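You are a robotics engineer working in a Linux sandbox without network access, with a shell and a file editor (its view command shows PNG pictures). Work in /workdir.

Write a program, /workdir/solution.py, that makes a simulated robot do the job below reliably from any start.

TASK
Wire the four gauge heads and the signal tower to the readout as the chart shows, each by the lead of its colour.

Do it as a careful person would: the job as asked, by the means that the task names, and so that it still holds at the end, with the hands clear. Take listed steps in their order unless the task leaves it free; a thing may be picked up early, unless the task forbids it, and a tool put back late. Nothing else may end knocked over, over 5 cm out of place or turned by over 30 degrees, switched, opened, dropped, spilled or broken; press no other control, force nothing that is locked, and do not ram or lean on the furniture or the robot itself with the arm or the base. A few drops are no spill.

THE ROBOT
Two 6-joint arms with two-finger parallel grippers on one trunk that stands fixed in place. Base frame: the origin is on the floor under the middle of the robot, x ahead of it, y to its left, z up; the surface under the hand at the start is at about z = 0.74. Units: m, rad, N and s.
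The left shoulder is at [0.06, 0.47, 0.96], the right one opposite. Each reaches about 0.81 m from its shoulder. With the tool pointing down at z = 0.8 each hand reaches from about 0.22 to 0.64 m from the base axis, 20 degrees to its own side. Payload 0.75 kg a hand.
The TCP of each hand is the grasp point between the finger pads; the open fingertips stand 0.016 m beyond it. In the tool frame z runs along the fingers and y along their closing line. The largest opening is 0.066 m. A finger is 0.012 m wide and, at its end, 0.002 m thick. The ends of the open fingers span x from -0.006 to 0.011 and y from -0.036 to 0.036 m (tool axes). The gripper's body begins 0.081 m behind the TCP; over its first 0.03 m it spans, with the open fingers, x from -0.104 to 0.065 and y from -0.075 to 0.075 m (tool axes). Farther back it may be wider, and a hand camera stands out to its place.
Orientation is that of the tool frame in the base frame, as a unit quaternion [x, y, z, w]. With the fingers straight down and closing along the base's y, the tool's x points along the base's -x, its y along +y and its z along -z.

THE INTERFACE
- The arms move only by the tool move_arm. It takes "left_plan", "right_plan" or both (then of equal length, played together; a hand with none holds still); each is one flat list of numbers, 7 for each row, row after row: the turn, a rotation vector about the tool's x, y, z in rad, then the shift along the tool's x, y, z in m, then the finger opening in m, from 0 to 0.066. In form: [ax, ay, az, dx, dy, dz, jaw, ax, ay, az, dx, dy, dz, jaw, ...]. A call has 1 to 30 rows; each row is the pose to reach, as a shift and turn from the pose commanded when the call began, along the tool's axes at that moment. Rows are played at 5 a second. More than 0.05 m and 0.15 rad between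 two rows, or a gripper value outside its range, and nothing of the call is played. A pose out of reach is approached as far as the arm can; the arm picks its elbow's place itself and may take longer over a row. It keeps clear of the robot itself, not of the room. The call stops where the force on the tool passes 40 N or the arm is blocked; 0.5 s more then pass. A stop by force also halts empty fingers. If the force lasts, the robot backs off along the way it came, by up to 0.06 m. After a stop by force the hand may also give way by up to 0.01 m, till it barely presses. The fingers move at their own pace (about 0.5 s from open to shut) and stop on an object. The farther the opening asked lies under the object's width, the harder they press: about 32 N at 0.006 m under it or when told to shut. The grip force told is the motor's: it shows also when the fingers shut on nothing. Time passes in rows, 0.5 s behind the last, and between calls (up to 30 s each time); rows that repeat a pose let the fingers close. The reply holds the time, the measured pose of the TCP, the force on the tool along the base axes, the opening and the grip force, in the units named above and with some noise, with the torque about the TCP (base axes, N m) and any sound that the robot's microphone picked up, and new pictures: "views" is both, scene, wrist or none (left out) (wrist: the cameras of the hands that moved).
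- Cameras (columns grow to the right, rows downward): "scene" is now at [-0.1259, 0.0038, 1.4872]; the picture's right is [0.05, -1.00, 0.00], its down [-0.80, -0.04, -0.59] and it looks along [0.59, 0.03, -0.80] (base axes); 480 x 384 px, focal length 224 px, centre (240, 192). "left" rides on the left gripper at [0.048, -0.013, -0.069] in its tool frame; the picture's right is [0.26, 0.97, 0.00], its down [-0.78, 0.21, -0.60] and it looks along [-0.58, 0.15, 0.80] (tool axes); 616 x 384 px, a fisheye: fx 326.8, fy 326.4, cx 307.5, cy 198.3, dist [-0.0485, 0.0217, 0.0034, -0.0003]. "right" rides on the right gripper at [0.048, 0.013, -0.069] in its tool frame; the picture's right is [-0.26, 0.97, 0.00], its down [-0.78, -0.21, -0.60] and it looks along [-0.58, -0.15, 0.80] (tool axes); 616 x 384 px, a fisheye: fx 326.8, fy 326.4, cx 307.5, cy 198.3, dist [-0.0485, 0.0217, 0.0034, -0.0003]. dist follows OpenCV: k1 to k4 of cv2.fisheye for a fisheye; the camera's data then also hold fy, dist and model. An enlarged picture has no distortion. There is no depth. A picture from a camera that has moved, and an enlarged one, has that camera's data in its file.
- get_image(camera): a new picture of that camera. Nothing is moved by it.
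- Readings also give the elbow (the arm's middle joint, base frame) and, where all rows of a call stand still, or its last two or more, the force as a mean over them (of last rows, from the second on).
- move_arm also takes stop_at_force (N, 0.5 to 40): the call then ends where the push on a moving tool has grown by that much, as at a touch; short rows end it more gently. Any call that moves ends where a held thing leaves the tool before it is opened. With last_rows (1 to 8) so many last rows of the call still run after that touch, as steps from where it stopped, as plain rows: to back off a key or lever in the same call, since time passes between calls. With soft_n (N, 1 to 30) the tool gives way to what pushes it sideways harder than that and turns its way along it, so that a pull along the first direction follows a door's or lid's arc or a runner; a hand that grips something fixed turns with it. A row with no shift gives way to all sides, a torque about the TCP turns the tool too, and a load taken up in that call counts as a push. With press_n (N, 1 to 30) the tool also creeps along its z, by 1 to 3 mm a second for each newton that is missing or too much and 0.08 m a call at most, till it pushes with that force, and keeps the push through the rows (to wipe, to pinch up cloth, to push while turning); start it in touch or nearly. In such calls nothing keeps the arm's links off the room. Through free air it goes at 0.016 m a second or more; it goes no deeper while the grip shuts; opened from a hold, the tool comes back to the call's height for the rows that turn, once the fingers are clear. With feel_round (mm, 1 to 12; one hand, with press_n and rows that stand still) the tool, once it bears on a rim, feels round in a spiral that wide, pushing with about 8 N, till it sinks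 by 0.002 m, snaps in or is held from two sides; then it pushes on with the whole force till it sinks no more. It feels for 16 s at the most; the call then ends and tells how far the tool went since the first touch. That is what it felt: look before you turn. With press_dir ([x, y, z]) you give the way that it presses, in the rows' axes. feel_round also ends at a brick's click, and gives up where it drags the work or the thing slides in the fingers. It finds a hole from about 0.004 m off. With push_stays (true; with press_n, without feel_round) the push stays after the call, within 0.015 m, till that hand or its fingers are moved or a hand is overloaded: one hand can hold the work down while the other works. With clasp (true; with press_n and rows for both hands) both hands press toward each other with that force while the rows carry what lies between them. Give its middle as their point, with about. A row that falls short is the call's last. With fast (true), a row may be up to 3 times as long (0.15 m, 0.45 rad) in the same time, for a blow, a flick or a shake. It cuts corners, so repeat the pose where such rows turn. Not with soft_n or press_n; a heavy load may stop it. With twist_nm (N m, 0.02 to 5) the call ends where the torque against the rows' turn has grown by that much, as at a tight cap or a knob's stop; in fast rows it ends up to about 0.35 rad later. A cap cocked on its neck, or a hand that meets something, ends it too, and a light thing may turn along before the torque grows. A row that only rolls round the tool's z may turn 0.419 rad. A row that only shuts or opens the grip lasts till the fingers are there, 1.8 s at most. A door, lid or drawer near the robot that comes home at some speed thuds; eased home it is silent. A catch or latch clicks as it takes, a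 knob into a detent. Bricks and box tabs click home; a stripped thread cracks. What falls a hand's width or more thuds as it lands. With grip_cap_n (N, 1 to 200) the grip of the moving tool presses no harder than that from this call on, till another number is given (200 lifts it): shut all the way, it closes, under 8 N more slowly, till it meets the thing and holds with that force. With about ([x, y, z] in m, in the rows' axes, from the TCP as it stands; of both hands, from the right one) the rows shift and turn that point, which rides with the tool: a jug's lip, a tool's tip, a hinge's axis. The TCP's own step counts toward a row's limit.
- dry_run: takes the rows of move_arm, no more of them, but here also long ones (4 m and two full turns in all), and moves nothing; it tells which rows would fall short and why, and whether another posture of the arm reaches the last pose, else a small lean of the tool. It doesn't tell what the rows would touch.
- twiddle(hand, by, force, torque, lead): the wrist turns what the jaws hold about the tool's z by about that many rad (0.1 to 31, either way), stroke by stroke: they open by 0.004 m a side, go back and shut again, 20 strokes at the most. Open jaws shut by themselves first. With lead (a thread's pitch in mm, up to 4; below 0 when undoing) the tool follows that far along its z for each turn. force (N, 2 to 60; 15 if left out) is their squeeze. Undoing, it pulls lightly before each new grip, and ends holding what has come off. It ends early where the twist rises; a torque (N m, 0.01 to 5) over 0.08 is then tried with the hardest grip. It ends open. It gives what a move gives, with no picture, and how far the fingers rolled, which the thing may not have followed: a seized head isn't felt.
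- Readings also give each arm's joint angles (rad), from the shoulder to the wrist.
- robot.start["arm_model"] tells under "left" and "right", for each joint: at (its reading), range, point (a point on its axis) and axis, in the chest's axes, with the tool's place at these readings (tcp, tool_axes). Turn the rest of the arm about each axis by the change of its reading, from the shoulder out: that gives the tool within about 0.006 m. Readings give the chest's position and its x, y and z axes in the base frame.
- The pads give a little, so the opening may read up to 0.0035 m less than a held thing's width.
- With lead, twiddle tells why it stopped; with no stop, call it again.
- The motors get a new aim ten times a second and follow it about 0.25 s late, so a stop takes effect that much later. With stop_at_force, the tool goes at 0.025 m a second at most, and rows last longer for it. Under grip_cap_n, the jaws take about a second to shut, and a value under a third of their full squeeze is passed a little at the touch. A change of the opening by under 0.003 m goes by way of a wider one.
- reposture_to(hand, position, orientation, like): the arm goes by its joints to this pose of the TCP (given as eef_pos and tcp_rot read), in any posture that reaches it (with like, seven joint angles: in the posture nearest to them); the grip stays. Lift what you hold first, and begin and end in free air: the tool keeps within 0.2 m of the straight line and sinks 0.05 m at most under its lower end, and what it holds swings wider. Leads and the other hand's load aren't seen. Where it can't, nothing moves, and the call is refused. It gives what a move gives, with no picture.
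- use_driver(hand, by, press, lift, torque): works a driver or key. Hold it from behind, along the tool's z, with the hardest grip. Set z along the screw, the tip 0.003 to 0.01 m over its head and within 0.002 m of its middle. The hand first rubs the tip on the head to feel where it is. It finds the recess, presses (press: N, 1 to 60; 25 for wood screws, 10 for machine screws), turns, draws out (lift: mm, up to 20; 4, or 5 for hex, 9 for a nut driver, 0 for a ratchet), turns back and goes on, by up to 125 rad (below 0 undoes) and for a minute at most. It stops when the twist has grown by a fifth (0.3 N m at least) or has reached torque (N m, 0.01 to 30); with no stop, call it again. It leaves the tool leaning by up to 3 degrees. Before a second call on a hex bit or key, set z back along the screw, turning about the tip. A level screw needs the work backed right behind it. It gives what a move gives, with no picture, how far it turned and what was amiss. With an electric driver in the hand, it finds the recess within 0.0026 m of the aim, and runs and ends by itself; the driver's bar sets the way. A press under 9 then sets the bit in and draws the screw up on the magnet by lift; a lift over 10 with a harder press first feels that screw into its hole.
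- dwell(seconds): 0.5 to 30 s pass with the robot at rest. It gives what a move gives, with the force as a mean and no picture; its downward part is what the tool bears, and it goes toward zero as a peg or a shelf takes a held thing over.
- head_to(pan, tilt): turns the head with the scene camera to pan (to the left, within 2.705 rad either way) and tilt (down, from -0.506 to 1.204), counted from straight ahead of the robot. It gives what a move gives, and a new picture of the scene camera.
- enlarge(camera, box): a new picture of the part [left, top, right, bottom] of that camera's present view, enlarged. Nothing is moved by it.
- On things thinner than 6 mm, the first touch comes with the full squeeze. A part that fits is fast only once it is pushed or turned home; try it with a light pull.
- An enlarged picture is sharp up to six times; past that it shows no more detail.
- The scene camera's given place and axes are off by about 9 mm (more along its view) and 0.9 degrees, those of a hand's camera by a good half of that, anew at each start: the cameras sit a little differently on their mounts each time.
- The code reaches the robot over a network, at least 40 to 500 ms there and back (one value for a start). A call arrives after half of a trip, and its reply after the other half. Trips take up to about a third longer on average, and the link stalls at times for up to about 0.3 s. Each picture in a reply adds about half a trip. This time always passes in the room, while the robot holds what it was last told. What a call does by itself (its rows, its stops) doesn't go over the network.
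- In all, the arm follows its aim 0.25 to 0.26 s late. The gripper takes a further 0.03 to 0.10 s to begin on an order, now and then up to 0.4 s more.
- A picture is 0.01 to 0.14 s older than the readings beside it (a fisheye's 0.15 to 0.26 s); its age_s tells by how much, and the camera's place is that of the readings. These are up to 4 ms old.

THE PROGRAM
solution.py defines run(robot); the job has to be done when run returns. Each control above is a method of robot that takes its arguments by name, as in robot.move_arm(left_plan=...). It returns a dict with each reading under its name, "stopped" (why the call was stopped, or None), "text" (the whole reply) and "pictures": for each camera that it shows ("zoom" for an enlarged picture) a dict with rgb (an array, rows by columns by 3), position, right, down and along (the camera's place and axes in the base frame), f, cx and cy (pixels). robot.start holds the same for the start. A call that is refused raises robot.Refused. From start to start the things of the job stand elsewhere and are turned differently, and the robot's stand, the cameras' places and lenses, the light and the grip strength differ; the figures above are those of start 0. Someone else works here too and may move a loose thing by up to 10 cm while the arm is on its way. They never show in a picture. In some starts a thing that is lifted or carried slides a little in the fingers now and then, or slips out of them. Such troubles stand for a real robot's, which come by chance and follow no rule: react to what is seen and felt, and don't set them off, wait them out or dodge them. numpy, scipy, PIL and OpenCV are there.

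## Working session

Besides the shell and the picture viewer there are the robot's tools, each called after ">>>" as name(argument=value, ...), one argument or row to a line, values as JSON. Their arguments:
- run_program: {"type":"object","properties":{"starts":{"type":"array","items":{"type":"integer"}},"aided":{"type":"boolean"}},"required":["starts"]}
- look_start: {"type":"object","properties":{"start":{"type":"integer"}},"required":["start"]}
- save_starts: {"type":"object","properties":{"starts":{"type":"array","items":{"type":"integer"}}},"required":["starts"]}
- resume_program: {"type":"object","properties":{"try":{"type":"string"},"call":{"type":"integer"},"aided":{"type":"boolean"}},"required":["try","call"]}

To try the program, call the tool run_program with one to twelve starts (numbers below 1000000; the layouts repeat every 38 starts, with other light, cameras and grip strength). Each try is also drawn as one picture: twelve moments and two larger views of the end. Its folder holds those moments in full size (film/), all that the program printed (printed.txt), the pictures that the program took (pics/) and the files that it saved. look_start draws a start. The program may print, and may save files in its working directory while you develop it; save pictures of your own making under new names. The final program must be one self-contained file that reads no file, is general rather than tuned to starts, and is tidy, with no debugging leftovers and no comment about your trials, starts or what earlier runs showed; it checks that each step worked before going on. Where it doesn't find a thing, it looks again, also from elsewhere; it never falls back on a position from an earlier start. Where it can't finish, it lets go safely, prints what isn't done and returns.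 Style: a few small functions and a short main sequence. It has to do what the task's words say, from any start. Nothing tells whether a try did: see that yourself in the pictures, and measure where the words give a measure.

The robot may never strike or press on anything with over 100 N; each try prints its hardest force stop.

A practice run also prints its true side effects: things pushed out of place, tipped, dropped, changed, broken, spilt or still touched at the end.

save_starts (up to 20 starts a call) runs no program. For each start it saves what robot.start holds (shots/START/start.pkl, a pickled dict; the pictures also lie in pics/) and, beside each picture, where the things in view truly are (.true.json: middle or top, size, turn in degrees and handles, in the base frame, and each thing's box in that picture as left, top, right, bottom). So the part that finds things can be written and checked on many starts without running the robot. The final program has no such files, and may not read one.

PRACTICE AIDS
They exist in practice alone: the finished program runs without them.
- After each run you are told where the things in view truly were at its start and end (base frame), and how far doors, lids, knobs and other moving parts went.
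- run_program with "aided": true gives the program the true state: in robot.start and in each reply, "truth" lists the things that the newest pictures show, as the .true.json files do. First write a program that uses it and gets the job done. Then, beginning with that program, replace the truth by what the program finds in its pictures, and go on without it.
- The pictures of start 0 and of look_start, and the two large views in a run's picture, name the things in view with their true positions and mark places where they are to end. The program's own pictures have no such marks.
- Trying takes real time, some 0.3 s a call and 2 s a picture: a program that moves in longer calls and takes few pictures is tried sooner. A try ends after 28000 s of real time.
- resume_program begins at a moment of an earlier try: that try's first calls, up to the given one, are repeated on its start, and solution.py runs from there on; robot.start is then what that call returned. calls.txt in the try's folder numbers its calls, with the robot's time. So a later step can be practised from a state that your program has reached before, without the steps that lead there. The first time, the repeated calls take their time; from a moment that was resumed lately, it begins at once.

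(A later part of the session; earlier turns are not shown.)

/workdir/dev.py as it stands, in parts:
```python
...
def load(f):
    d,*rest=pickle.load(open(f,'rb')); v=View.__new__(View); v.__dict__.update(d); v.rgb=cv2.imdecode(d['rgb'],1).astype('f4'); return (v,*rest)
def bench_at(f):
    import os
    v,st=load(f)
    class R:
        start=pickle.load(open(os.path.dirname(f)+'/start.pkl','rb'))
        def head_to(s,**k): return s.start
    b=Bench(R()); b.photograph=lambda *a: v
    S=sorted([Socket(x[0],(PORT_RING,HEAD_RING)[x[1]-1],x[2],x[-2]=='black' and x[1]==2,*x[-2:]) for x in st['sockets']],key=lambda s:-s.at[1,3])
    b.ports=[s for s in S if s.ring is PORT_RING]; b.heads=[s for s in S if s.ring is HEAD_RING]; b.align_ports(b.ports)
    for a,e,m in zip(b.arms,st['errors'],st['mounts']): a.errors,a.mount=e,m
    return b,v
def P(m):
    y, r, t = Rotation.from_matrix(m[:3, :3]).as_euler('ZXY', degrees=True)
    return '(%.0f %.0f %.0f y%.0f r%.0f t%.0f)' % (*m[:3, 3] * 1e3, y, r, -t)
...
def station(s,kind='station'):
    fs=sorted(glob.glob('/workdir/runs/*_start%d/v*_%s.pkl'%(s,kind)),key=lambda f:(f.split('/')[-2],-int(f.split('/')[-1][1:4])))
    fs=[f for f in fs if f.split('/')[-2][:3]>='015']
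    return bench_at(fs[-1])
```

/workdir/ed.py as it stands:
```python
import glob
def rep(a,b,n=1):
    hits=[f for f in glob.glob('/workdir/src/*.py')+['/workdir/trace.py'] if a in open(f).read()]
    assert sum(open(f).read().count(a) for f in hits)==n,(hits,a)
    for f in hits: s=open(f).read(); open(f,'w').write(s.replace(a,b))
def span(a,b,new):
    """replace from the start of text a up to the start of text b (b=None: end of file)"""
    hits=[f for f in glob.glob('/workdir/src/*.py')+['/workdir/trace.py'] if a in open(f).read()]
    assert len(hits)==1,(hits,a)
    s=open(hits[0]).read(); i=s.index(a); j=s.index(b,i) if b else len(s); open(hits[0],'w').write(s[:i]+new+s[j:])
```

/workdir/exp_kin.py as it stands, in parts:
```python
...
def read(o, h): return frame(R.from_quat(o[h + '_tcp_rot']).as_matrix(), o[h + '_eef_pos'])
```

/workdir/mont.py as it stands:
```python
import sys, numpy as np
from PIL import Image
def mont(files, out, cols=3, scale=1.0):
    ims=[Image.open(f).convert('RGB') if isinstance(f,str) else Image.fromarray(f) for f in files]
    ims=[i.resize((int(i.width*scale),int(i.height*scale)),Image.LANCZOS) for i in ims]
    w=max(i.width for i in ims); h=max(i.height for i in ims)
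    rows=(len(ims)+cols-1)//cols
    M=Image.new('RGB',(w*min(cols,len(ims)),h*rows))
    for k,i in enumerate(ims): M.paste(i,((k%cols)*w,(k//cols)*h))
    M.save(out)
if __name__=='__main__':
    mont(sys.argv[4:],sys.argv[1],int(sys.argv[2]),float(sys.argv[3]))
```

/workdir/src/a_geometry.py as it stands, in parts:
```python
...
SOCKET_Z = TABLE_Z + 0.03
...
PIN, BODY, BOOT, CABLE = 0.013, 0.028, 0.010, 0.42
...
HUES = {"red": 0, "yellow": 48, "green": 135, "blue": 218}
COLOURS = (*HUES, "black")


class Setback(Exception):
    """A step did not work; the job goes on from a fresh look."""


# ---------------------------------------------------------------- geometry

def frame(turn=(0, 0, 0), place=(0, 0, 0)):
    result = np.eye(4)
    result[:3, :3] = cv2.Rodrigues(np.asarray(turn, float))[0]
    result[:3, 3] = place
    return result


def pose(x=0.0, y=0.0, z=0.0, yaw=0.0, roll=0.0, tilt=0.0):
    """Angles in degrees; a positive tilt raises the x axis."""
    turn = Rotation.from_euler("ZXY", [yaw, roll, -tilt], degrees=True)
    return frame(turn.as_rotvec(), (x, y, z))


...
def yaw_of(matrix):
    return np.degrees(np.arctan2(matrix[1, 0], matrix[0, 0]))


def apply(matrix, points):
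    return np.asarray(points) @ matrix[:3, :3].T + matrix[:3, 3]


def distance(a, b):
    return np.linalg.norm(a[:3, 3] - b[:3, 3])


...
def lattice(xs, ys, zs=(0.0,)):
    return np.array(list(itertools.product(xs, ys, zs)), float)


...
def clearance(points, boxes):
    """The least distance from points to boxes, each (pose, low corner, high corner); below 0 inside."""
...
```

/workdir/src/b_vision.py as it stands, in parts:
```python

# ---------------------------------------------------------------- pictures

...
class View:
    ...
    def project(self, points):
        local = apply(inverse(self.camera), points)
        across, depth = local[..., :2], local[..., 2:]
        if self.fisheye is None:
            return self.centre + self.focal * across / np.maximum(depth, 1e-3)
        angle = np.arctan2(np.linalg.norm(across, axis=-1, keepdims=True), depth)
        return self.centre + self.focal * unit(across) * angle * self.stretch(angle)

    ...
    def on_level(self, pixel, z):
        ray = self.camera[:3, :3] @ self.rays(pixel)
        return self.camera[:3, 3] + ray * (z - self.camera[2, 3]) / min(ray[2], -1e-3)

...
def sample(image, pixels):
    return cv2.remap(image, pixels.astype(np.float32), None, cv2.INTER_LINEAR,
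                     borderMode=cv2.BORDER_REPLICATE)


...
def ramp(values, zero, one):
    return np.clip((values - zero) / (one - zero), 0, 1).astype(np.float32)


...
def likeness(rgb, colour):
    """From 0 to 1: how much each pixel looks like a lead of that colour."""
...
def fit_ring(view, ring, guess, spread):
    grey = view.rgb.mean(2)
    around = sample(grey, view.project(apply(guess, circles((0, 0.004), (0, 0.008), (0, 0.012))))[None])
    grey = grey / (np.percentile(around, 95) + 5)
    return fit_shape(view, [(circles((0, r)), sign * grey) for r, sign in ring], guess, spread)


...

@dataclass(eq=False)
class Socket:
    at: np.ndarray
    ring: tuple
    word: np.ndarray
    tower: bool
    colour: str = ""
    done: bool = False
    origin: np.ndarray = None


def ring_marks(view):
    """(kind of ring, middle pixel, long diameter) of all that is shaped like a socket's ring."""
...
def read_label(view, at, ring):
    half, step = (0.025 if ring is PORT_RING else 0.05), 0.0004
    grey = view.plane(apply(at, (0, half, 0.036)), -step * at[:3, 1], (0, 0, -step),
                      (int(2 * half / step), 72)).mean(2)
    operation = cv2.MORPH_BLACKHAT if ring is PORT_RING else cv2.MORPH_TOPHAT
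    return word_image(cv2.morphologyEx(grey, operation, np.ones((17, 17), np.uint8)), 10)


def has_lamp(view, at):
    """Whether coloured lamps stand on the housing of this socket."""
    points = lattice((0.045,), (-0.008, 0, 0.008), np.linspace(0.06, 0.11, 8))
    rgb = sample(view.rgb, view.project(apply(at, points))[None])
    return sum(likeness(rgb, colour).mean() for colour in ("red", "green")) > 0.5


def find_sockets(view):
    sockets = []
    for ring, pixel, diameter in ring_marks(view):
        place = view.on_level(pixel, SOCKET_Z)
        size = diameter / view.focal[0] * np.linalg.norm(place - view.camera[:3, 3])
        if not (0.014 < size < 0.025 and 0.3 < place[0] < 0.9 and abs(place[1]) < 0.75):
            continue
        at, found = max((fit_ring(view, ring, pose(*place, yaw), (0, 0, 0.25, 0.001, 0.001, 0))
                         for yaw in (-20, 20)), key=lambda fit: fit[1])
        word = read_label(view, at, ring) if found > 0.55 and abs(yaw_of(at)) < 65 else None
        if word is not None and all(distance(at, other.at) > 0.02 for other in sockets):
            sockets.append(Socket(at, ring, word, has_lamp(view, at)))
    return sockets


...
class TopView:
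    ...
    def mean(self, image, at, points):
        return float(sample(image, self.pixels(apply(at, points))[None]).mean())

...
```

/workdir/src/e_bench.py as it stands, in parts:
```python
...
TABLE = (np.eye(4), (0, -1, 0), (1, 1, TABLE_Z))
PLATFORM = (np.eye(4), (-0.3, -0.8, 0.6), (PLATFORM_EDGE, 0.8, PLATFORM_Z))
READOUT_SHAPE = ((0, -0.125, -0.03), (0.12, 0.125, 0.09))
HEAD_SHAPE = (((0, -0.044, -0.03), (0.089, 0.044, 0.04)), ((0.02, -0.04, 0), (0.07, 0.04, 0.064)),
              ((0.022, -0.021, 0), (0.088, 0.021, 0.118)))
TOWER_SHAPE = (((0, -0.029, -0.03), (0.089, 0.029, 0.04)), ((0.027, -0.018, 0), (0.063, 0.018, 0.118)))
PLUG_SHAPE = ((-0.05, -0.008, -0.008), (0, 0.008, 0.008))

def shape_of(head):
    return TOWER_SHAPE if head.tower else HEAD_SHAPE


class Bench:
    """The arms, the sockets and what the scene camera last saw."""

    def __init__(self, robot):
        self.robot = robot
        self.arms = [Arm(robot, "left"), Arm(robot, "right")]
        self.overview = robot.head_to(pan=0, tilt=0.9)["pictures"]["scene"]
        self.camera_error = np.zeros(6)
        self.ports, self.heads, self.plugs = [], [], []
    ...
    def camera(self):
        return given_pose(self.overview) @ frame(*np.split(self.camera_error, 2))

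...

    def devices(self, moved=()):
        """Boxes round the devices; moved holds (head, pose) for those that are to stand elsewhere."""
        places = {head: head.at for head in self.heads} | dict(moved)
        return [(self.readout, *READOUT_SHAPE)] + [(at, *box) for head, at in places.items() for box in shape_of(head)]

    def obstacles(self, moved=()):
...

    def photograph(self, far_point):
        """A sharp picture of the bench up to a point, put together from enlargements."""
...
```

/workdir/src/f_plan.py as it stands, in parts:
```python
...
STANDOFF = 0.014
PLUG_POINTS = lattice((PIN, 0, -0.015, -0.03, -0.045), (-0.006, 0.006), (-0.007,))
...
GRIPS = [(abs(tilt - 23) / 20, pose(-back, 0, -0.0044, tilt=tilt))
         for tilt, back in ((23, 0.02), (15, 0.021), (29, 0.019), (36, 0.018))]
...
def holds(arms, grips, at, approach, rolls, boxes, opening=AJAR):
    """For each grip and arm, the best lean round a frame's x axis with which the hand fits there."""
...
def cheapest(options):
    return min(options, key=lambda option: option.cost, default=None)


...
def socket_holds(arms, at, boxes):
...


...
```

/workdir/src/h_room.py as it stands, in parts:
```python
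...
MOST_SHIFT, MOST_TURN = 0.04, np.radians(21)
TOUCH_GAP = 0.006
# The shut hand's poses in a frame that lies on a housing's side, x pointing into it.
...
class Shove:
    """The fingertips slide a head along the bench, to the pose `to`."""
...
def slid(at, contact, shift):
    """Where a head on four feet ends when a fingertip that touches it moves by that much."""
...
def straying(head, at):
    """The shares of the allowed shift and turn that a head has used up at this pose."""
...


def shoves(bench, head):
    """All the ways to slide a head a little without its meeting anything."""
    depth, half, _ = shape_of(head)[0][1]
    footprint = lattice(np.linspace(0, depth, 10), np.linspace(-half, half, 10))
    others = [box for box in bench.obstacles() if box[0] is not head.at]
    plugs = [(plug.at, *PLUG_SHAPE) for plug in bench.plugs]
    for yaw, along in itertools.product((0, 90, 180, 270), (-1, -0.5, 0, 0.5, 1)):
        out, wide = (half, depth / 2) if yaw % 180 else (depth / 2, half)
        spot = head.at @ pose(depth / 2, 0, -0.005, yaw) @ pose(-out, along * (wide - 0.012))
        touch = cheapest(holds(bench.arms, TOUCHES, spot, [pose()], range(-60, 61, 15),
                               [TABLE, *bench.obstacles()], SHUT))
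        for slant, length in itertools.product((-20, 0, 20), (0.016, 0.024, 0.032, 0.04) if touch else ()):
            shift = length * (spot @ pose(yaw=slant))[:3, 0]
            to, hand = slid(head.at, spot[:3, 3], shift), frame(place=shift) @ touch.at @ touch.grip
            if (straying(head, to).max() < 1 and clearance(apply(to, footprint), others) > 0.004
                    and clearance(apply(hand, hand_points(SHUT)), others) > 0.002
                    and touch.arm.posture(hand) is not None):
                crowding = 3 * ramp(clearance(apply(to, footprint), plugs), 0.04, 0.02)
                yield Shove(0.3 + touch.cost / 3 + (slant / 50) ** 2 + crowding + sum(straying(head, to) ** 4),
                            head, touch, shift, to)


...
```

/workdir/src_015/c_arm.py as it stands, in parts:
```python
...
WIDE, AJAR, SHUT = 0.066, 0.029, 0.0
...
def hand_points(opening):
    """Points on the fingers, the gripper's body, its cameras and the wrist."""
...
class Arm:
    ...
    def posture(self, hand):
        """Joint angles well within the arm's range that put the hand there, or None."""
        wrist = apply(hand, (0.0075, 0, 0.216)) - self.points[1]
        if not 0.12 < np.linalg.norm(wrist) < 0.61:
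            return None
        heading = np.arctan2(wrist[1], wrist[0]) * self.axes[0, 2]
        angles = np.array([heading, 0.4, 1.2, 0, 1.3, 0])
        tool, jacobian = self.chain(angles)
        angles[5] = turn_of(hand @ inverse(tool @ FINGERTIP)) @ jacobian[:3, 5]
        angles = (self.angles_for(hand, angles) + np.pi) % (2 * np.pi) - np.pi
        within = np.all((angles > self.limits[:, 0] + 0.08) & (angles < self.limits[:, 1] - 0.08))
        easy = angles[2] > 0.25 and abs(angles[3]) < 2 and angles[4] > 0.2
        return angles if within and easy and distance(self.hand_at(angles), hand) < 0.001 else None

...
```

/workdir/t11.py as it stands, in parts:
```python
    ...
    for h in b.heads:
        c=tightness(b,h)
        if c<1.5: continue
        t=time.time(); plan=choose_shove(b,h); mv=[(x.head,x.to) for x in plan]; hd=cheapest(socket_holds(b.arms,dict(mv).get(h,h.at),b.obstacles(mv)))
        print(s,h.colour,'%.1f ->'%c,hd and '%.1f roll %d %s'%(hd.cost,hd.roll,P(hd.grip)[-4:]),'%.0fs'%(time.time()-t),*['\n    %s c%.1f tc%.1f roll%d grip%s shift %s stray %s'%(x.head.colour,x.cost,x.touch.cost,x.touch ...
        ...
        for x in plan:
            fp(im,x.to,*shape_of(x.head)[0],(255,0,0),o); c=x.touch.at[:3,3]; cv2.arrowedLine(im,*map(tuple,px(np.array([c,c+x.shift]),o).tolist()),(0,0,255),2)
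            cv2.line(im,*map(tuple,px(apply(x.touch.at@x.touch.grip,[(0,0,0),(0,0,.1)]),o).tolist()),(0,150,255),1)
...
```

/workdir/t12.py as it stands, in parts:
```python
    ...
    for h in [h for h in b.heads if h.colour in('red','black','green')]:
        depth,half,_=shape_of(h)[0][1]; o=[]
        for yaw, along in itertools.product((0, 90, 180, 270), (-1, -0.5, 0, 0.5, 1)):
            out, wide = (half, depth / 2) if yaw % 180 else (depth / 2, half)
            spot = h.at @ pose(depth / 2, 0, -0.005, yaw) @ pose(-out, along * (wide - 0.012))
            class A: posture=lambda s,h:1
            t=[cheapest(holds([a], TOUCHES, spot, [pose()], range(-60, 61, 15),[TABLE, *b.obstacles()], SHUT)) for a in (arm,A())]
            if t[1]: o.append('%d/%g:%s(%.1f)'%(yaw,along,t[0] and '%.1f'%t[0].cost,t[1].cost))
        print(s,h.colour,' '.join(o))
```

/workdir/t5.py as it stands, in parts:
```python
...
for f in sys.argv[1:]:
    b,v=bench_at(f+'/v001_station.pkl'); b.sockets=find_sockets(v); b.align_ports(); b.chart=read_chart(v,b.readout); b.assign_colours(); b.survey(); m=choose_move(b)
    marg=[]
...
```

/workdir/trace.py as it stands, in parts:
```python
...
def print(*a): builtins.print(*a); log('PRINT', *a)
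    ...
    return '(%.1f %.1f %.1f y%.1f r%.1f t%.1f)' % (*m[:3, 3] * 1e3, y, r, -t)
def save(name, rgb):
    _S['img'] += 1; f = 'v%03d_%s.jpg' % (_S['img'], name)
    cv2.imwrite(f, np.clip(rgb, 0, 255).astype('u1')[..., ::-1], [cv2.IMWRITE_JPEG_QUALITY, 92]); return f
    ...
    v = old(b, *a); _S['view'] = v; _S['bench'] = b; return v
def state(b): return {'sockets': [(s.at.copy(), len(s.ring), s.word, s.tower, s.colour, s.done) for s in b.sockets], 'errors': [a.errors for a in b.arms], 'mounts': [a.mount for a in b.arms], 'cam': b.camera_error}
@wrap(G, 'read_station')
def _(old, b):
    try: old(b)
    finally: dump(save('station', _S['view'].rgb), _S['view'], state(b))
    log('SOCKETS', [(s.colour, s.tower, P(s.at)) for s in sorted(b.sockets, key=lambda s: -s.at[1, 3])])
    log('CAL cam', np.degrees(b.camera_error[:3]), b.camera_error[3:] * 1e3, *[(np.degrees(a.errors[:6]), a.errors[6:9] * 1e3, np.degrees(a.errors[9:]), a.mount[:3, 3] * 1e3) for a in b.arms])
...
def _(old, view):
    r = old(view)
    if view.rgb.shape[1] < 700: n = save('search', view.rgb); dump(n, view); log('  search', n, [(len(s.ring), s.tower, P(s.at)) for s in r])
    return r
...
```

```bash
cd /workdir && python3 - <<'E'
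from ed import *
span('READOUT_SHAPE = (','class Bench','\n\n')
rep('''PLATFORM_Z))



class''','''PLATFORM_Z))


class''') if 'PLATFORM_Z))\n\n\n\nclass' in open('src/e_bench.py').read() else None
rep('''COLOURS = (*HUES, "black")
''','''COLOURS = (*HUES, "black")

# Shapes are boxes, each (low corner, high corner) in the frame of the socket.
READOUT_SHAPE = ((0, -0.125, -0.03), (0.12, 0.125, 0.09))
PLUG_SHAPE = ((-0.05, -0.008, -0.008), (0, 0.008, 0.008))
LOW_HEAD = [((0, -0.044, -0.03), (0.089, 0.044, 0.04)), ((0.02, -0.04, 0), (0.07, 0.04, 0.064)),
            ((0.037, -0.008, 0), (0.053, 0.008, 0.085))]
TALL_HEAD = LOW_HEAD[:2] + [((0.022, -0.021, 0), (0.088, 0.021, 0.118))]
TOWER = [((0, -0.029, -0.03), (0.089, 0.029, 0.04)), ((0.027, -0.018, 0), (0.063, 0.018, 0.118))]
''')
rep('    tower: bool\n','    shape: list\n')
span('def has_lamp','def find_sockets','''def shape_behind(view, at):
    """The shape of a socket's device, by what stands on its housing."""
    lamp, arm, housing = (sample(view.rgb, view.project(apply(at, points))[None]) + 1 for points in (
        lattice((0.045,), (-0.008, 0, 0.008), np.linspace(0.06, 0.11, 8)),
        lattice((0.07, 0.075, 0.08), (-0.01, -0.008, 0.008, 0.01), (0.075, 0.08)),
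        lattice((0.005, 0.01), (-0.025, -0.02, 0.02, 0.025), (0.04,))))
    if sum(likeness(lamp, colour).mean() for colour in ("red", "green")) > 0.5:
        return TOWER
    warmth = [np.median(rgb[..., 0] / rgb[..., 2]) for rgb in (arm, housing)]
    return LOW_HEAD if warmth[0] > 1.3 * warmth[1] else TALL_HEAD


''')
rep('has_lamp(view, at)','shape_behind(view, at)')
rep('shape_of(head)','head.shape',2)
rep('''(angles > self.limits[:, 0] + 0.08) & (angles < self.limits[:, 1] - 0.08)''','''(angles > self.limits[:, 0] + 0.05) & (angles < self.limits[:, 1] - 0.05)''')
span('TOUCH_GAP = ','\n\n@dataclass(eq=False)\nclass Shove','''BRUSHING = SHUT - 0.005                    # fingers reckoned this thin may brush past a housing
# The shut hand's poses just off a frame that lies on a housing's side, x pointing into it.
TOUCHES = [(abs(tilt - 30) / 60, pose(-0.009 + min(tilt, 0) / 3000, tilt=tilt) @ pose(yaw=spin) @ pose(-0.0045))
           for tilt in (-10, 0, 10, 20, 35, 50) for spin in (0, 90, 180, 270)]
''')
rep('''pose(depth / 2, 0, -0.005, yaw)''','''pose(depth / 2, 0, -0.01, yaw)''')
rep('''range(-60, 61, 15),
                               [TABLE, *bench.obstacles()], SHUT))''','''range(-56, 57, 8),
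                               [TABLE, *bench.obstacles()], BRUSHING))''')
rep('hand_points(SHUT)), others','hand_points(BRUSHING)), others')
rep('(0.016, 0.024, 0.032, 0.04) if','(0.016, 0.024, 0.032, 0.04, 0.048) if')
rep('s.word, s.tower, s.colour','s.word, s.shape, s.colour'); rep('s.colour, s.tower,','s.colour, SH(s),'); rep('len(s.ring), s.tower,','len(s.ring), SH(s),')
rep('def save(name',"def SH(s): return 'tower' if s.shape == TOWER else 'low' if s.shape == LOW_HEAD else 'tall'\ndef save(name")
s=open('dev.py').read().replace("x[-2]=='black' and x[1]==2,","x[3] if isinstance(x[3],list) else TOWER if x[-2]=='black' else shape_behind(v,x[0]),")+"def SH(s): return 'tower' if s.shape == TOWER else 'low' if s.shape == LOW_HEAD else 'tall'\n"; open('dev.py','w').write(s)
E
python3 - <<'E'
import sys; sys.path.insert(0,'/workdir')
from dev import *
import collections
c=collections.Counter()
for s in range(1,28):
    if s==19: continue
    b,v=station(s); c.update((h.colour,SH(h)) for h in b.heads)
print(c)
E
(timeout 560 python3 t11.py 3 8 10 11 18 20 21 22 26)
```

```text
Counter({('blue', 'tall'): 26, ('yellow', 'low'): 26, ('green', 'low'): 26, ('red', 'tall'): 26, ('black', 'tower'): 26})
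3 black inf -> 0.5 roll 32 t23) 4s 
    red c1.9 tc3.1 roll-48 grip(-9 -4 0 y90 r0 t-0) shift [-30.  11.] stray [31.  6.]Traceback (most recent call last):
  File "/workdir/t11.py", line 14, in <module>
    for x in b.heads: fp(im,x.at,*shape_of(x)[0],(150,150,150),o)
                                  ^^^^^^^^
NameError: name 'shape_of' is not defined
```

```bash
cd /workdir && sed -i 's/shape_of(x)/x.shape/; s/shape_of(x.head)/x.head.shape/' t11.py && sed -i 's/shape_of(h)/h.shape/' t12.py && timeout 560 python3 t11.py 3 10 11 18 20 21 22 26
```

```text
3 black inf -> 0.5 roll 32 t23) 4s 
    red c1.9 tc3.1 roll-48 grip(-9 -4 0 y90 r0 t-0) shift [-30.  11.] stray [31.  6.]
10 black inf -> 0.5 roll 32 t23) 19s 
    black c1.7 tc1.2 roll48 grip(-9 -4 -0 y90 r-20 t-0) shift [ 33. -22.] stray [31. 18.]
11 black inf -> 0.3 roll 24 t23) 4s 
    red c0.4 tc0.3 roll0 grip(-9 4 0 y-90 r35 t-0) shift [ 1. 16.] stray [15.  3.] 
    black c0.7 tc0.6 roll24 grip(-9 4 0 y-90 r20 t-0) shift [15. -5.] stray [13.  7.]
18 black inf -> 0.2 roll 24 t23) 5s 
    red c0.5 tc0.3 roll0 grip(-9 -4 -0 y90 r-35 t0) shift [ 1. 24.] stray [20.  9.] 
    black c1.3 tc1.5 roll48 grip(-9 4 0 y-90 r20 t-0) shift [ 29. -13.] stray [25. 14.]
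20 black inf -> 1.5 roll 48 t15) 7s 
    red c5.1 tc3.6 roll-48 grip(-9 4 0 y-90 r0 t-0) shift [-48.  -1.] stray [38. 20.] 
    black c1.4 tc0.7 roll-32 grip(-9 -4 -0 y90 r-35 t0) shift [11. 30.] stray [19. 19.]
21 black inf -> 1.4 roll 48 t15) 22s 
    black c2.0 tc3.7 roll48 grip(-12 4 -0 y-90 r-10 t-0) shift [ 28. -15.] stray [25. 14.] 
    red c1.6 tc0.7 roll-32 grip(-9 -4 -0 y90 r-20 t-0) shift [-37.  16.] stray [38.  8.]
22 black inf -> 0.5 roll 32 t23) 8s 
    red c1.3 tc1.6 roll-48 grip(-9 -4 -0 y90 r-10 t-0) shift [-30.  11.] stray [31.  6.] 
    black c1.4 tc1.9 roll56 grip(-9 -4 -0 y90 r-10 t-0) shift [31. -8.] stray [25. 14.]
26 black inf -> None 24s
```

View /workdir/tmp/m.png

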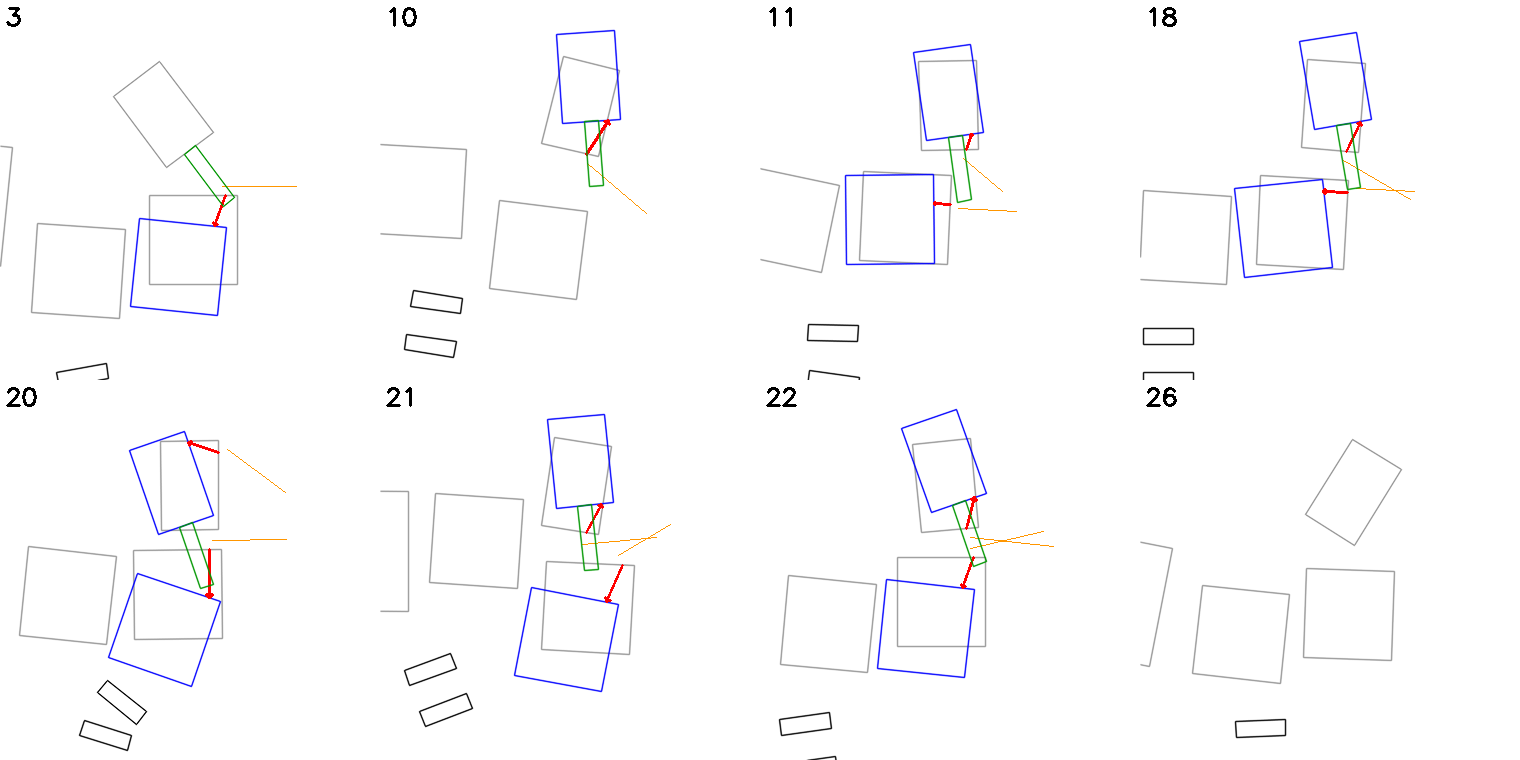

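```bash
cd /workdir && python3 - <<'E'
from ed import *
rep('for spin in (0, 90, 180, 270)]','for spin in (-90, 90)]')
span('def shoves(',None,'''def places_after(plan):
    return {shove.head: shove.to for shove in plan}


def shoves(bench, head, moved):
    """All the ways to slide a head a little without its meeting anything."""
    at, (depth, half, _), boxes = moved.get(head, head.at), head.shape[0][1], bench.obstacles(moved)
    footprint = lattice(np.linspace(0, depth, 10), np.linspace(-half, half, 10))
    others = [box for box in boxes if box[0] is not at and distance(box[0], at) < 0.3]
    plugs = [(plug.at, *PLUG_SHAPE) for plug in bench.plugs if distance(plug.at, at) < 0.2]
    for yaw, along in itertools.product((0, 90, 180, 270), (-1, -0.5, 0, 0.5, 1)):
        out, wide = (half, depth / 2) if yaw % 180 else (depth / 2, half)
        spot = at @ pose(depth / 2, 0, -0.01, yaw) @ pose(-out, along * (wide - 0.012))
        touch = cheapest(holds(bench.arms, TOUCHES, spot, [pose()], range(-56, 57, 8), [TABLE, *boxes], BRUSHING))
        for slant, length in itertools.product((-20, 0, 20), (0.012, 0.02, 0.028, 0.036, 0.044) if touch else ()):
            shift = length * (spot @ pose(yaw=slant))[:3, 0]
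            to, hand = slid(at, spot[:3, 3], shift), frame(place=shift) @ touch.at @ touch.grip
            if (straying(head, to).max() < 1 and clearance(apply(to, footprint), others) > 0.004
                    and clearance(apply(hand, hand_points(BRUSHING)), others) > 0
                    and touch.arm.posture(hand) is not None):
                crowding = 2 * ramp(clearance(apply(to, footprint), plugs), 0.04, 0.02)
                yield Shove(0.4 + touch.cost / 3 + (slant / 50) ** 2 + crowding, head, touch, shift, to)


def tightness(bench, head, moved):
    """What it costs to plug in at a head; infinite where the hand does not fit."""
    hold = cheapest(socket_holds(bench.arms, moved.get(head, head.at), bench.obstacles(moved)))
    return hold.cost if hold else np.inf


@cache
def swept_points():
    """For each of several leans: points on the hand and its plug as they stand before a socket."""
    points = np.vstack([apply(GRIPS[0][1], hand_points(AJAR)), PLUG_POINTS])
    return np.array([apply(pose(-PIN - STANDOFF, roll=roll), points) for roll in range(-48, 49, 12)])


def blockage(bench, head, moved):
    """A measure like tightness that goes on growing where the hand does not fit."""
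    at = moved.get(head, head.at)
    boxes = [box for box in bench.devices(moved) if 0 < distance(box[0], at) < 0.25]
    points = apply(at, swept_points())
    gaps = clearance(points[:, :, None], [TABLE, *boxes])
    reach = np.min([np.linalg.norm(points - arm.points[1], axis=2).mean(1) for arm in bench.arms], 0)
    return np.min(np.sqrt(np.maximum(1 - gaps / 0.012, 0).sum(1)) + 6 * ramp(reach, 0.56, 0.68))


def choose_shoves(bench, head):
    """The few shoves that best clear the way to a head's socket."""
    near = [other for other in bench.heads if distance(other.at, head.at @ pose(-0.08)) < 0.14]

    def effort(plan):
        return (sum(shove.cost for shove in plan)
                + sum(sum(straying(other, at) ** 4) for other, at in places_after(plan).items()))

    def outcome(plan):
        return effort(plan) + 2 * sum(min(tightness(bench, other, places_after(plan)), 12)
                                      for other in near if not other.done)

    plans, best = [[]], [[]]
    for _ in range(4):
        longer = sorted((plan + [shove] for plan in best for other in near
                         for shove in shoves(bench, other, places_after(plan))),
                        key=lambda plan: effort(plan) + 2 * blockage(bench, head, places_after(plan)))
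        unlike = {}
        for plan in longer:
            unlike.setdefault((plan[-1].head, round(yaw_of(plan[-1].touch.at) / 90), plan[0].head), plan)
        best = list(unlike.values())[:4]
        plans = [min(plans + best + longer[:25], key=outcome)]
        best = [plan for plan in best if effort(plan) + 2 < outcome(plans[0])]
    return plans[0]
''')
rep('''    def devices(self, moved=()):
        """Boxes round the devices; moved holds (head, pose) for those that are to stand elsewhere."""''','''    def devices(self, moved=()):
        """Boxes round the devices; moved gives the poses of those heads that are to stand elsewhere."""''')
E
sed -i 's/c=tightness(b,h)/c=tightness(b,h,{})/; s/choose_shove(/choose_shoves(/' t11.py; timeout 560 python3 t11.py 3 10 11 18 20 21 22 26
```

```text
3 black inf -> 0.4 roll 32 t23) 8s 
    red c1.6 tc3.1 roll-48 grip(-9 -4 0 y90 r0 t-0) shift [-34.  12.] stray [34.  7.]
10 black inf -> 0.8 roll 40 t23) 6s 
    black c0.9 tc1.2 roll48 grip(-9 4 -0 y-90 r20 t-0) shift [ 30. -20.] stray [28. 16.]
11 black inf -> 0.1 roll 16 t23) 11s 
    red c0.5 tc0.3 roll-8 grip(-9 4 -0 y-90 r35 t0) shift [ 1. 20.] stray [16.  8.] 
    black c0.8 tc0.6 roll24 grip(-9 4 -0 y-90 r20 t-0) shift [27. -9.] stray [22. 12.]
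18 black inf -> 0.3 roll 24 t23) 8s 
    red c0.5 tc0.3 roll0 grip(-9 4 -0 y-90 r35 t0) shift [ 1. 20.] stray [19.  4.] 
    black c0.8 tc0.7 roll32 grip(-9 4 -0 y-90 r20 t-0) shift [ 33. -15.] stray [31. 13.]
20 black inf -> 0.7 roll 40 t23) 16s 
    red c2.8 tc3.6 roll-48 grip(-9 4 0 y-90 r0 t-0) shift [-44.  -1.] stray [35. 18.] 
    black c0.9 tc0.9 roll40 grip(-9 -4 -0 y90 r-20 t-0) shift [26. -9.] stray [22. 12.]
21 black inf -> 0.8 roll -32 t29) 32s 
    red c0.8 tc1.3 roll48 grip(-9 4 -0 y-90 r20 t-0) shift [ -2. -36.] stray [34.  8.] 
    green c0.5 tc0.3 roll0 grip(-9 -4 -0 y90 r-35 t0) shift [36. -2.] stray [34.  8.] 
    black c0.7 tc0.3 roll-8 grip(-9 4 -0 y-90 r35 t0) shift [-6. 27.] stray [25.  9.]
22 black inf -> 0.2 roll 24 t23) 14s 
    black c1.2 tc1.9 roll56 grip(-9 -4 -0 y90 r-10 t-0) shift [ 43. -11.] stray [34. 20.] 
    red c0.7 tc0.5 roll-16 grip(-9 -4 -0 y90 r-20 t-0) shift [-26.  10.] stray [27.  5.]
26 black inf -> 2.6 roll -16 t23) 46s 
    red c1.3 tc2.3 roll-40 grip(-9 4 -0 y-90 r10 t-0) shift [-34. -11.] stray [34.  9.] 
    red c0.7 tc0.3 roll0 grip(-9 4 -0 y-90 r35 t0) shift [ 31. -18.] stray [28. 15.] 
    green c3.0 tc1.4 roll-8 grip(-9 4 -0 y-90 r10 t-0) shift [-32.  16.] stray [36.  0.]
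```

View /workdir/tmp/m.png

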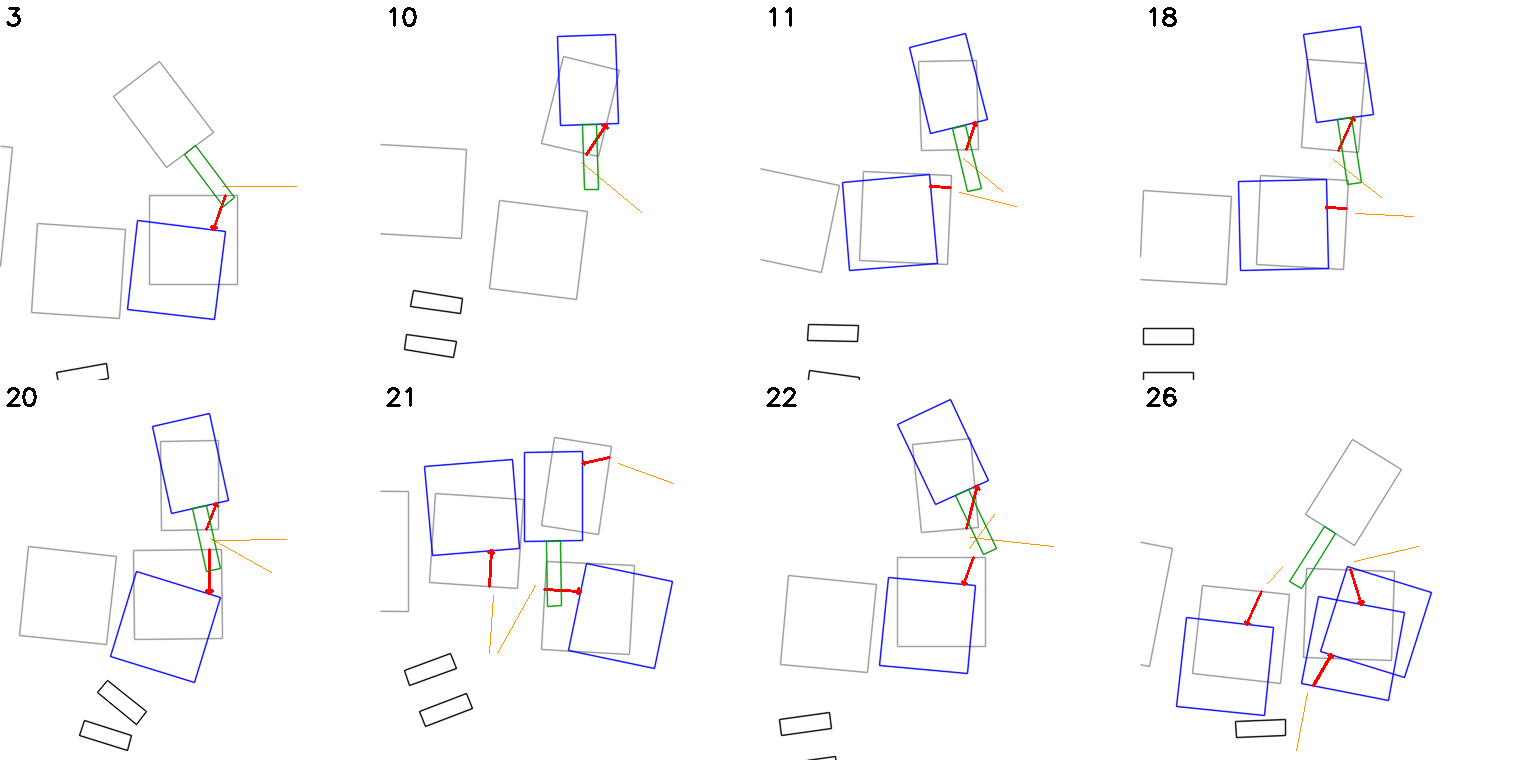

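```bash
cd /workdir && ls runs/019_start19/pics | head -8; python3 - <<'E'
import sys,json; sys.path.insert(0,'/workdir')
from dev import *
import dev
from PIL import Image
d='runs/019_start19'
fs=sorted(glob.glob(d+'/pics/*.png'))
def pic(f):
    j=json.load(open(f[:-4]+'.json')); j['rgb']=np.array(Image.open(f).convert('RGB')); return j
sc=[f for f in fs if 'scene' in f]; zs=iter([f for f in fs if 'zoom' in f]); print(len(fs),sc)
class R:
    start=pickle.load(open(d+'/start.pkl','rb'))
    def head_to(s,**k): return {'pictures':{'scene':pic(sc[-1])}}
    get_image=head_to
    def enlarge(s,**k): return {'pictures':{'zoom':pic(next(zs))}}
try:
    b=Bench(R()); v=b.photograph((0.85,0,1.05))
except Exception as e: print(repr(e)); v=load(d+'/v001_station.pkl')[0]
for s in sorted(find_sockets(v),key=lambda s:-s.at[1,3]): print(len(s.ring),P(s.at),SH(s),'%.2f'%fit_ring(v,s.ring,s.at,(0,0,.1,.001,.001,0))[1])
for n in (3,8,26,15,12,2):
    b,v=station(n); print(n,[(len(s.ring),P(s.at)[:9],'%.2f'%fit_ring(v,s.ring,s.at,(0,0,.1,.001,.001,0))[1]) for s in find_sockets(v) if min(distance(s.at,o.at) for o in b.sockets)>.01 or fit_ring(v,s.ring,s.at,(0,0,.1,.001,.001,0))[1]<.95])
E
```

```text
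000_left.json
000_left.png
000_right.json
000_right.png
000_scene.json
000_scene.png
001_scene.json
001_scene.png
17 ['runs/019_start19/pics/000_scene.png', 'runs/019_start19/pics/001_scene.png', 'runs/019_start19/pics/005_scene.png']
2 (471 330 770 y16 r0 t-0) tall 1.00
2 (466 214 770 y-11 r0 t-0) low 0.99
1 (483 95 770 y-3 r0 t-0) tall 1.00
1 (482 50 770 y-2 r0 t-0) tall 1.00
1 (481 5 770 y-2 r0 t-0) tall 1.00
2 (819 -31 770 y37 r0 t-0) tall 0.67
1 (479 -40 770 y-2 r0 t-0) tall 1.00
2 (823 -101 770 y-49 r0 t-0) tall 0.62
2 (516 -195 770 y0 r0 t-0) low 1.00
2 (483 -306 770 y3 r0 t-0) tall 1.00
3 [(2, '(884 60 7', '0.55')]
8 [(2, '(776 743 ', '0.58')]
26 []
15 []
12 [(2, '(637 356 ', '0.89')]
2 []
```

```bash
cd /workdir && cat > t13.py <<'E'
import sys,json; sys.path.insert(0,'/workdir')
from dev import *
from PIL import Image
d='runs/019_start19'
fs=sorted(glob.glob(d+'/pics/*.png'))
def pic(f):
    j=json.load(open(f[:-4]+'.json')); j['rgb']=np.array(Image.open(f).convert('RGB')); return j
sc=[f for f in fs if 'scene' in f]; zs=iter([f for f in fs if 'zoom' in f])
class R:
    start=pickle.load(open(d+'/start.pkl','rb'))
    def head_to(s,**k): return {'pictures':{'scene':pic(sc[-1])}}
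    get_image=head_to
    def enlarge(s,**k): return {'pictures':{'zoom':pic(next(zs))}}
b=Bench(R()); v=b.photograph((0.85,0,1.05))
for ring,pixel,dia in ring_marks(v):
    place=v.on_level(pixel,SOCKET_Z)
    if np.linalg.norm(place[:2]-(.478,-.086))<.03:
        print(len(ring),place,dia/v.focal[0]*np.linalg.norm(place-v.camera[:3,3]),[(P(a),f,read_label(v,a,ring) is None) for a,f in (fit_ring(v, ring, pose(*place, yaw), (0, 0, 0.25, 0.001, 0.001, 0)) for yaw in (-20, 20))])
print([(len(s.ring),P(s.at)[:9]) for s in find_sockets(v)])
E
python3 t13.py
```

```text
2 [ 0.474 -0.082  0.77 ] 0.01358839207506099 [('(476 -82 770 y-10 r0 t-0)', np.float64(0.5833333333333334), False), ('(476 -83 770 y-6 r0 t-0)', np.float64(0.5486111111111112), False)]
1 [ 0.498 -0.075  0.77 ] 0.012260806413615306 [('(495 -78 770 y-22 r0 t-0)', np.float64(0.5), True), ('(501 -78 770 y18 r0 t-0)', np.float64(0.5), True)]
[(2, '(466 214 '), (2, '(471 330 '), (2, '(483 -306'), (2, '(516 -195'), (2, '(823 -101'), (2, '(819 -31 '), (1, '(479 -40 '), (1, '(481 5 77'), (1, '(482 50 7'), (1, '(483 95 7')]
```

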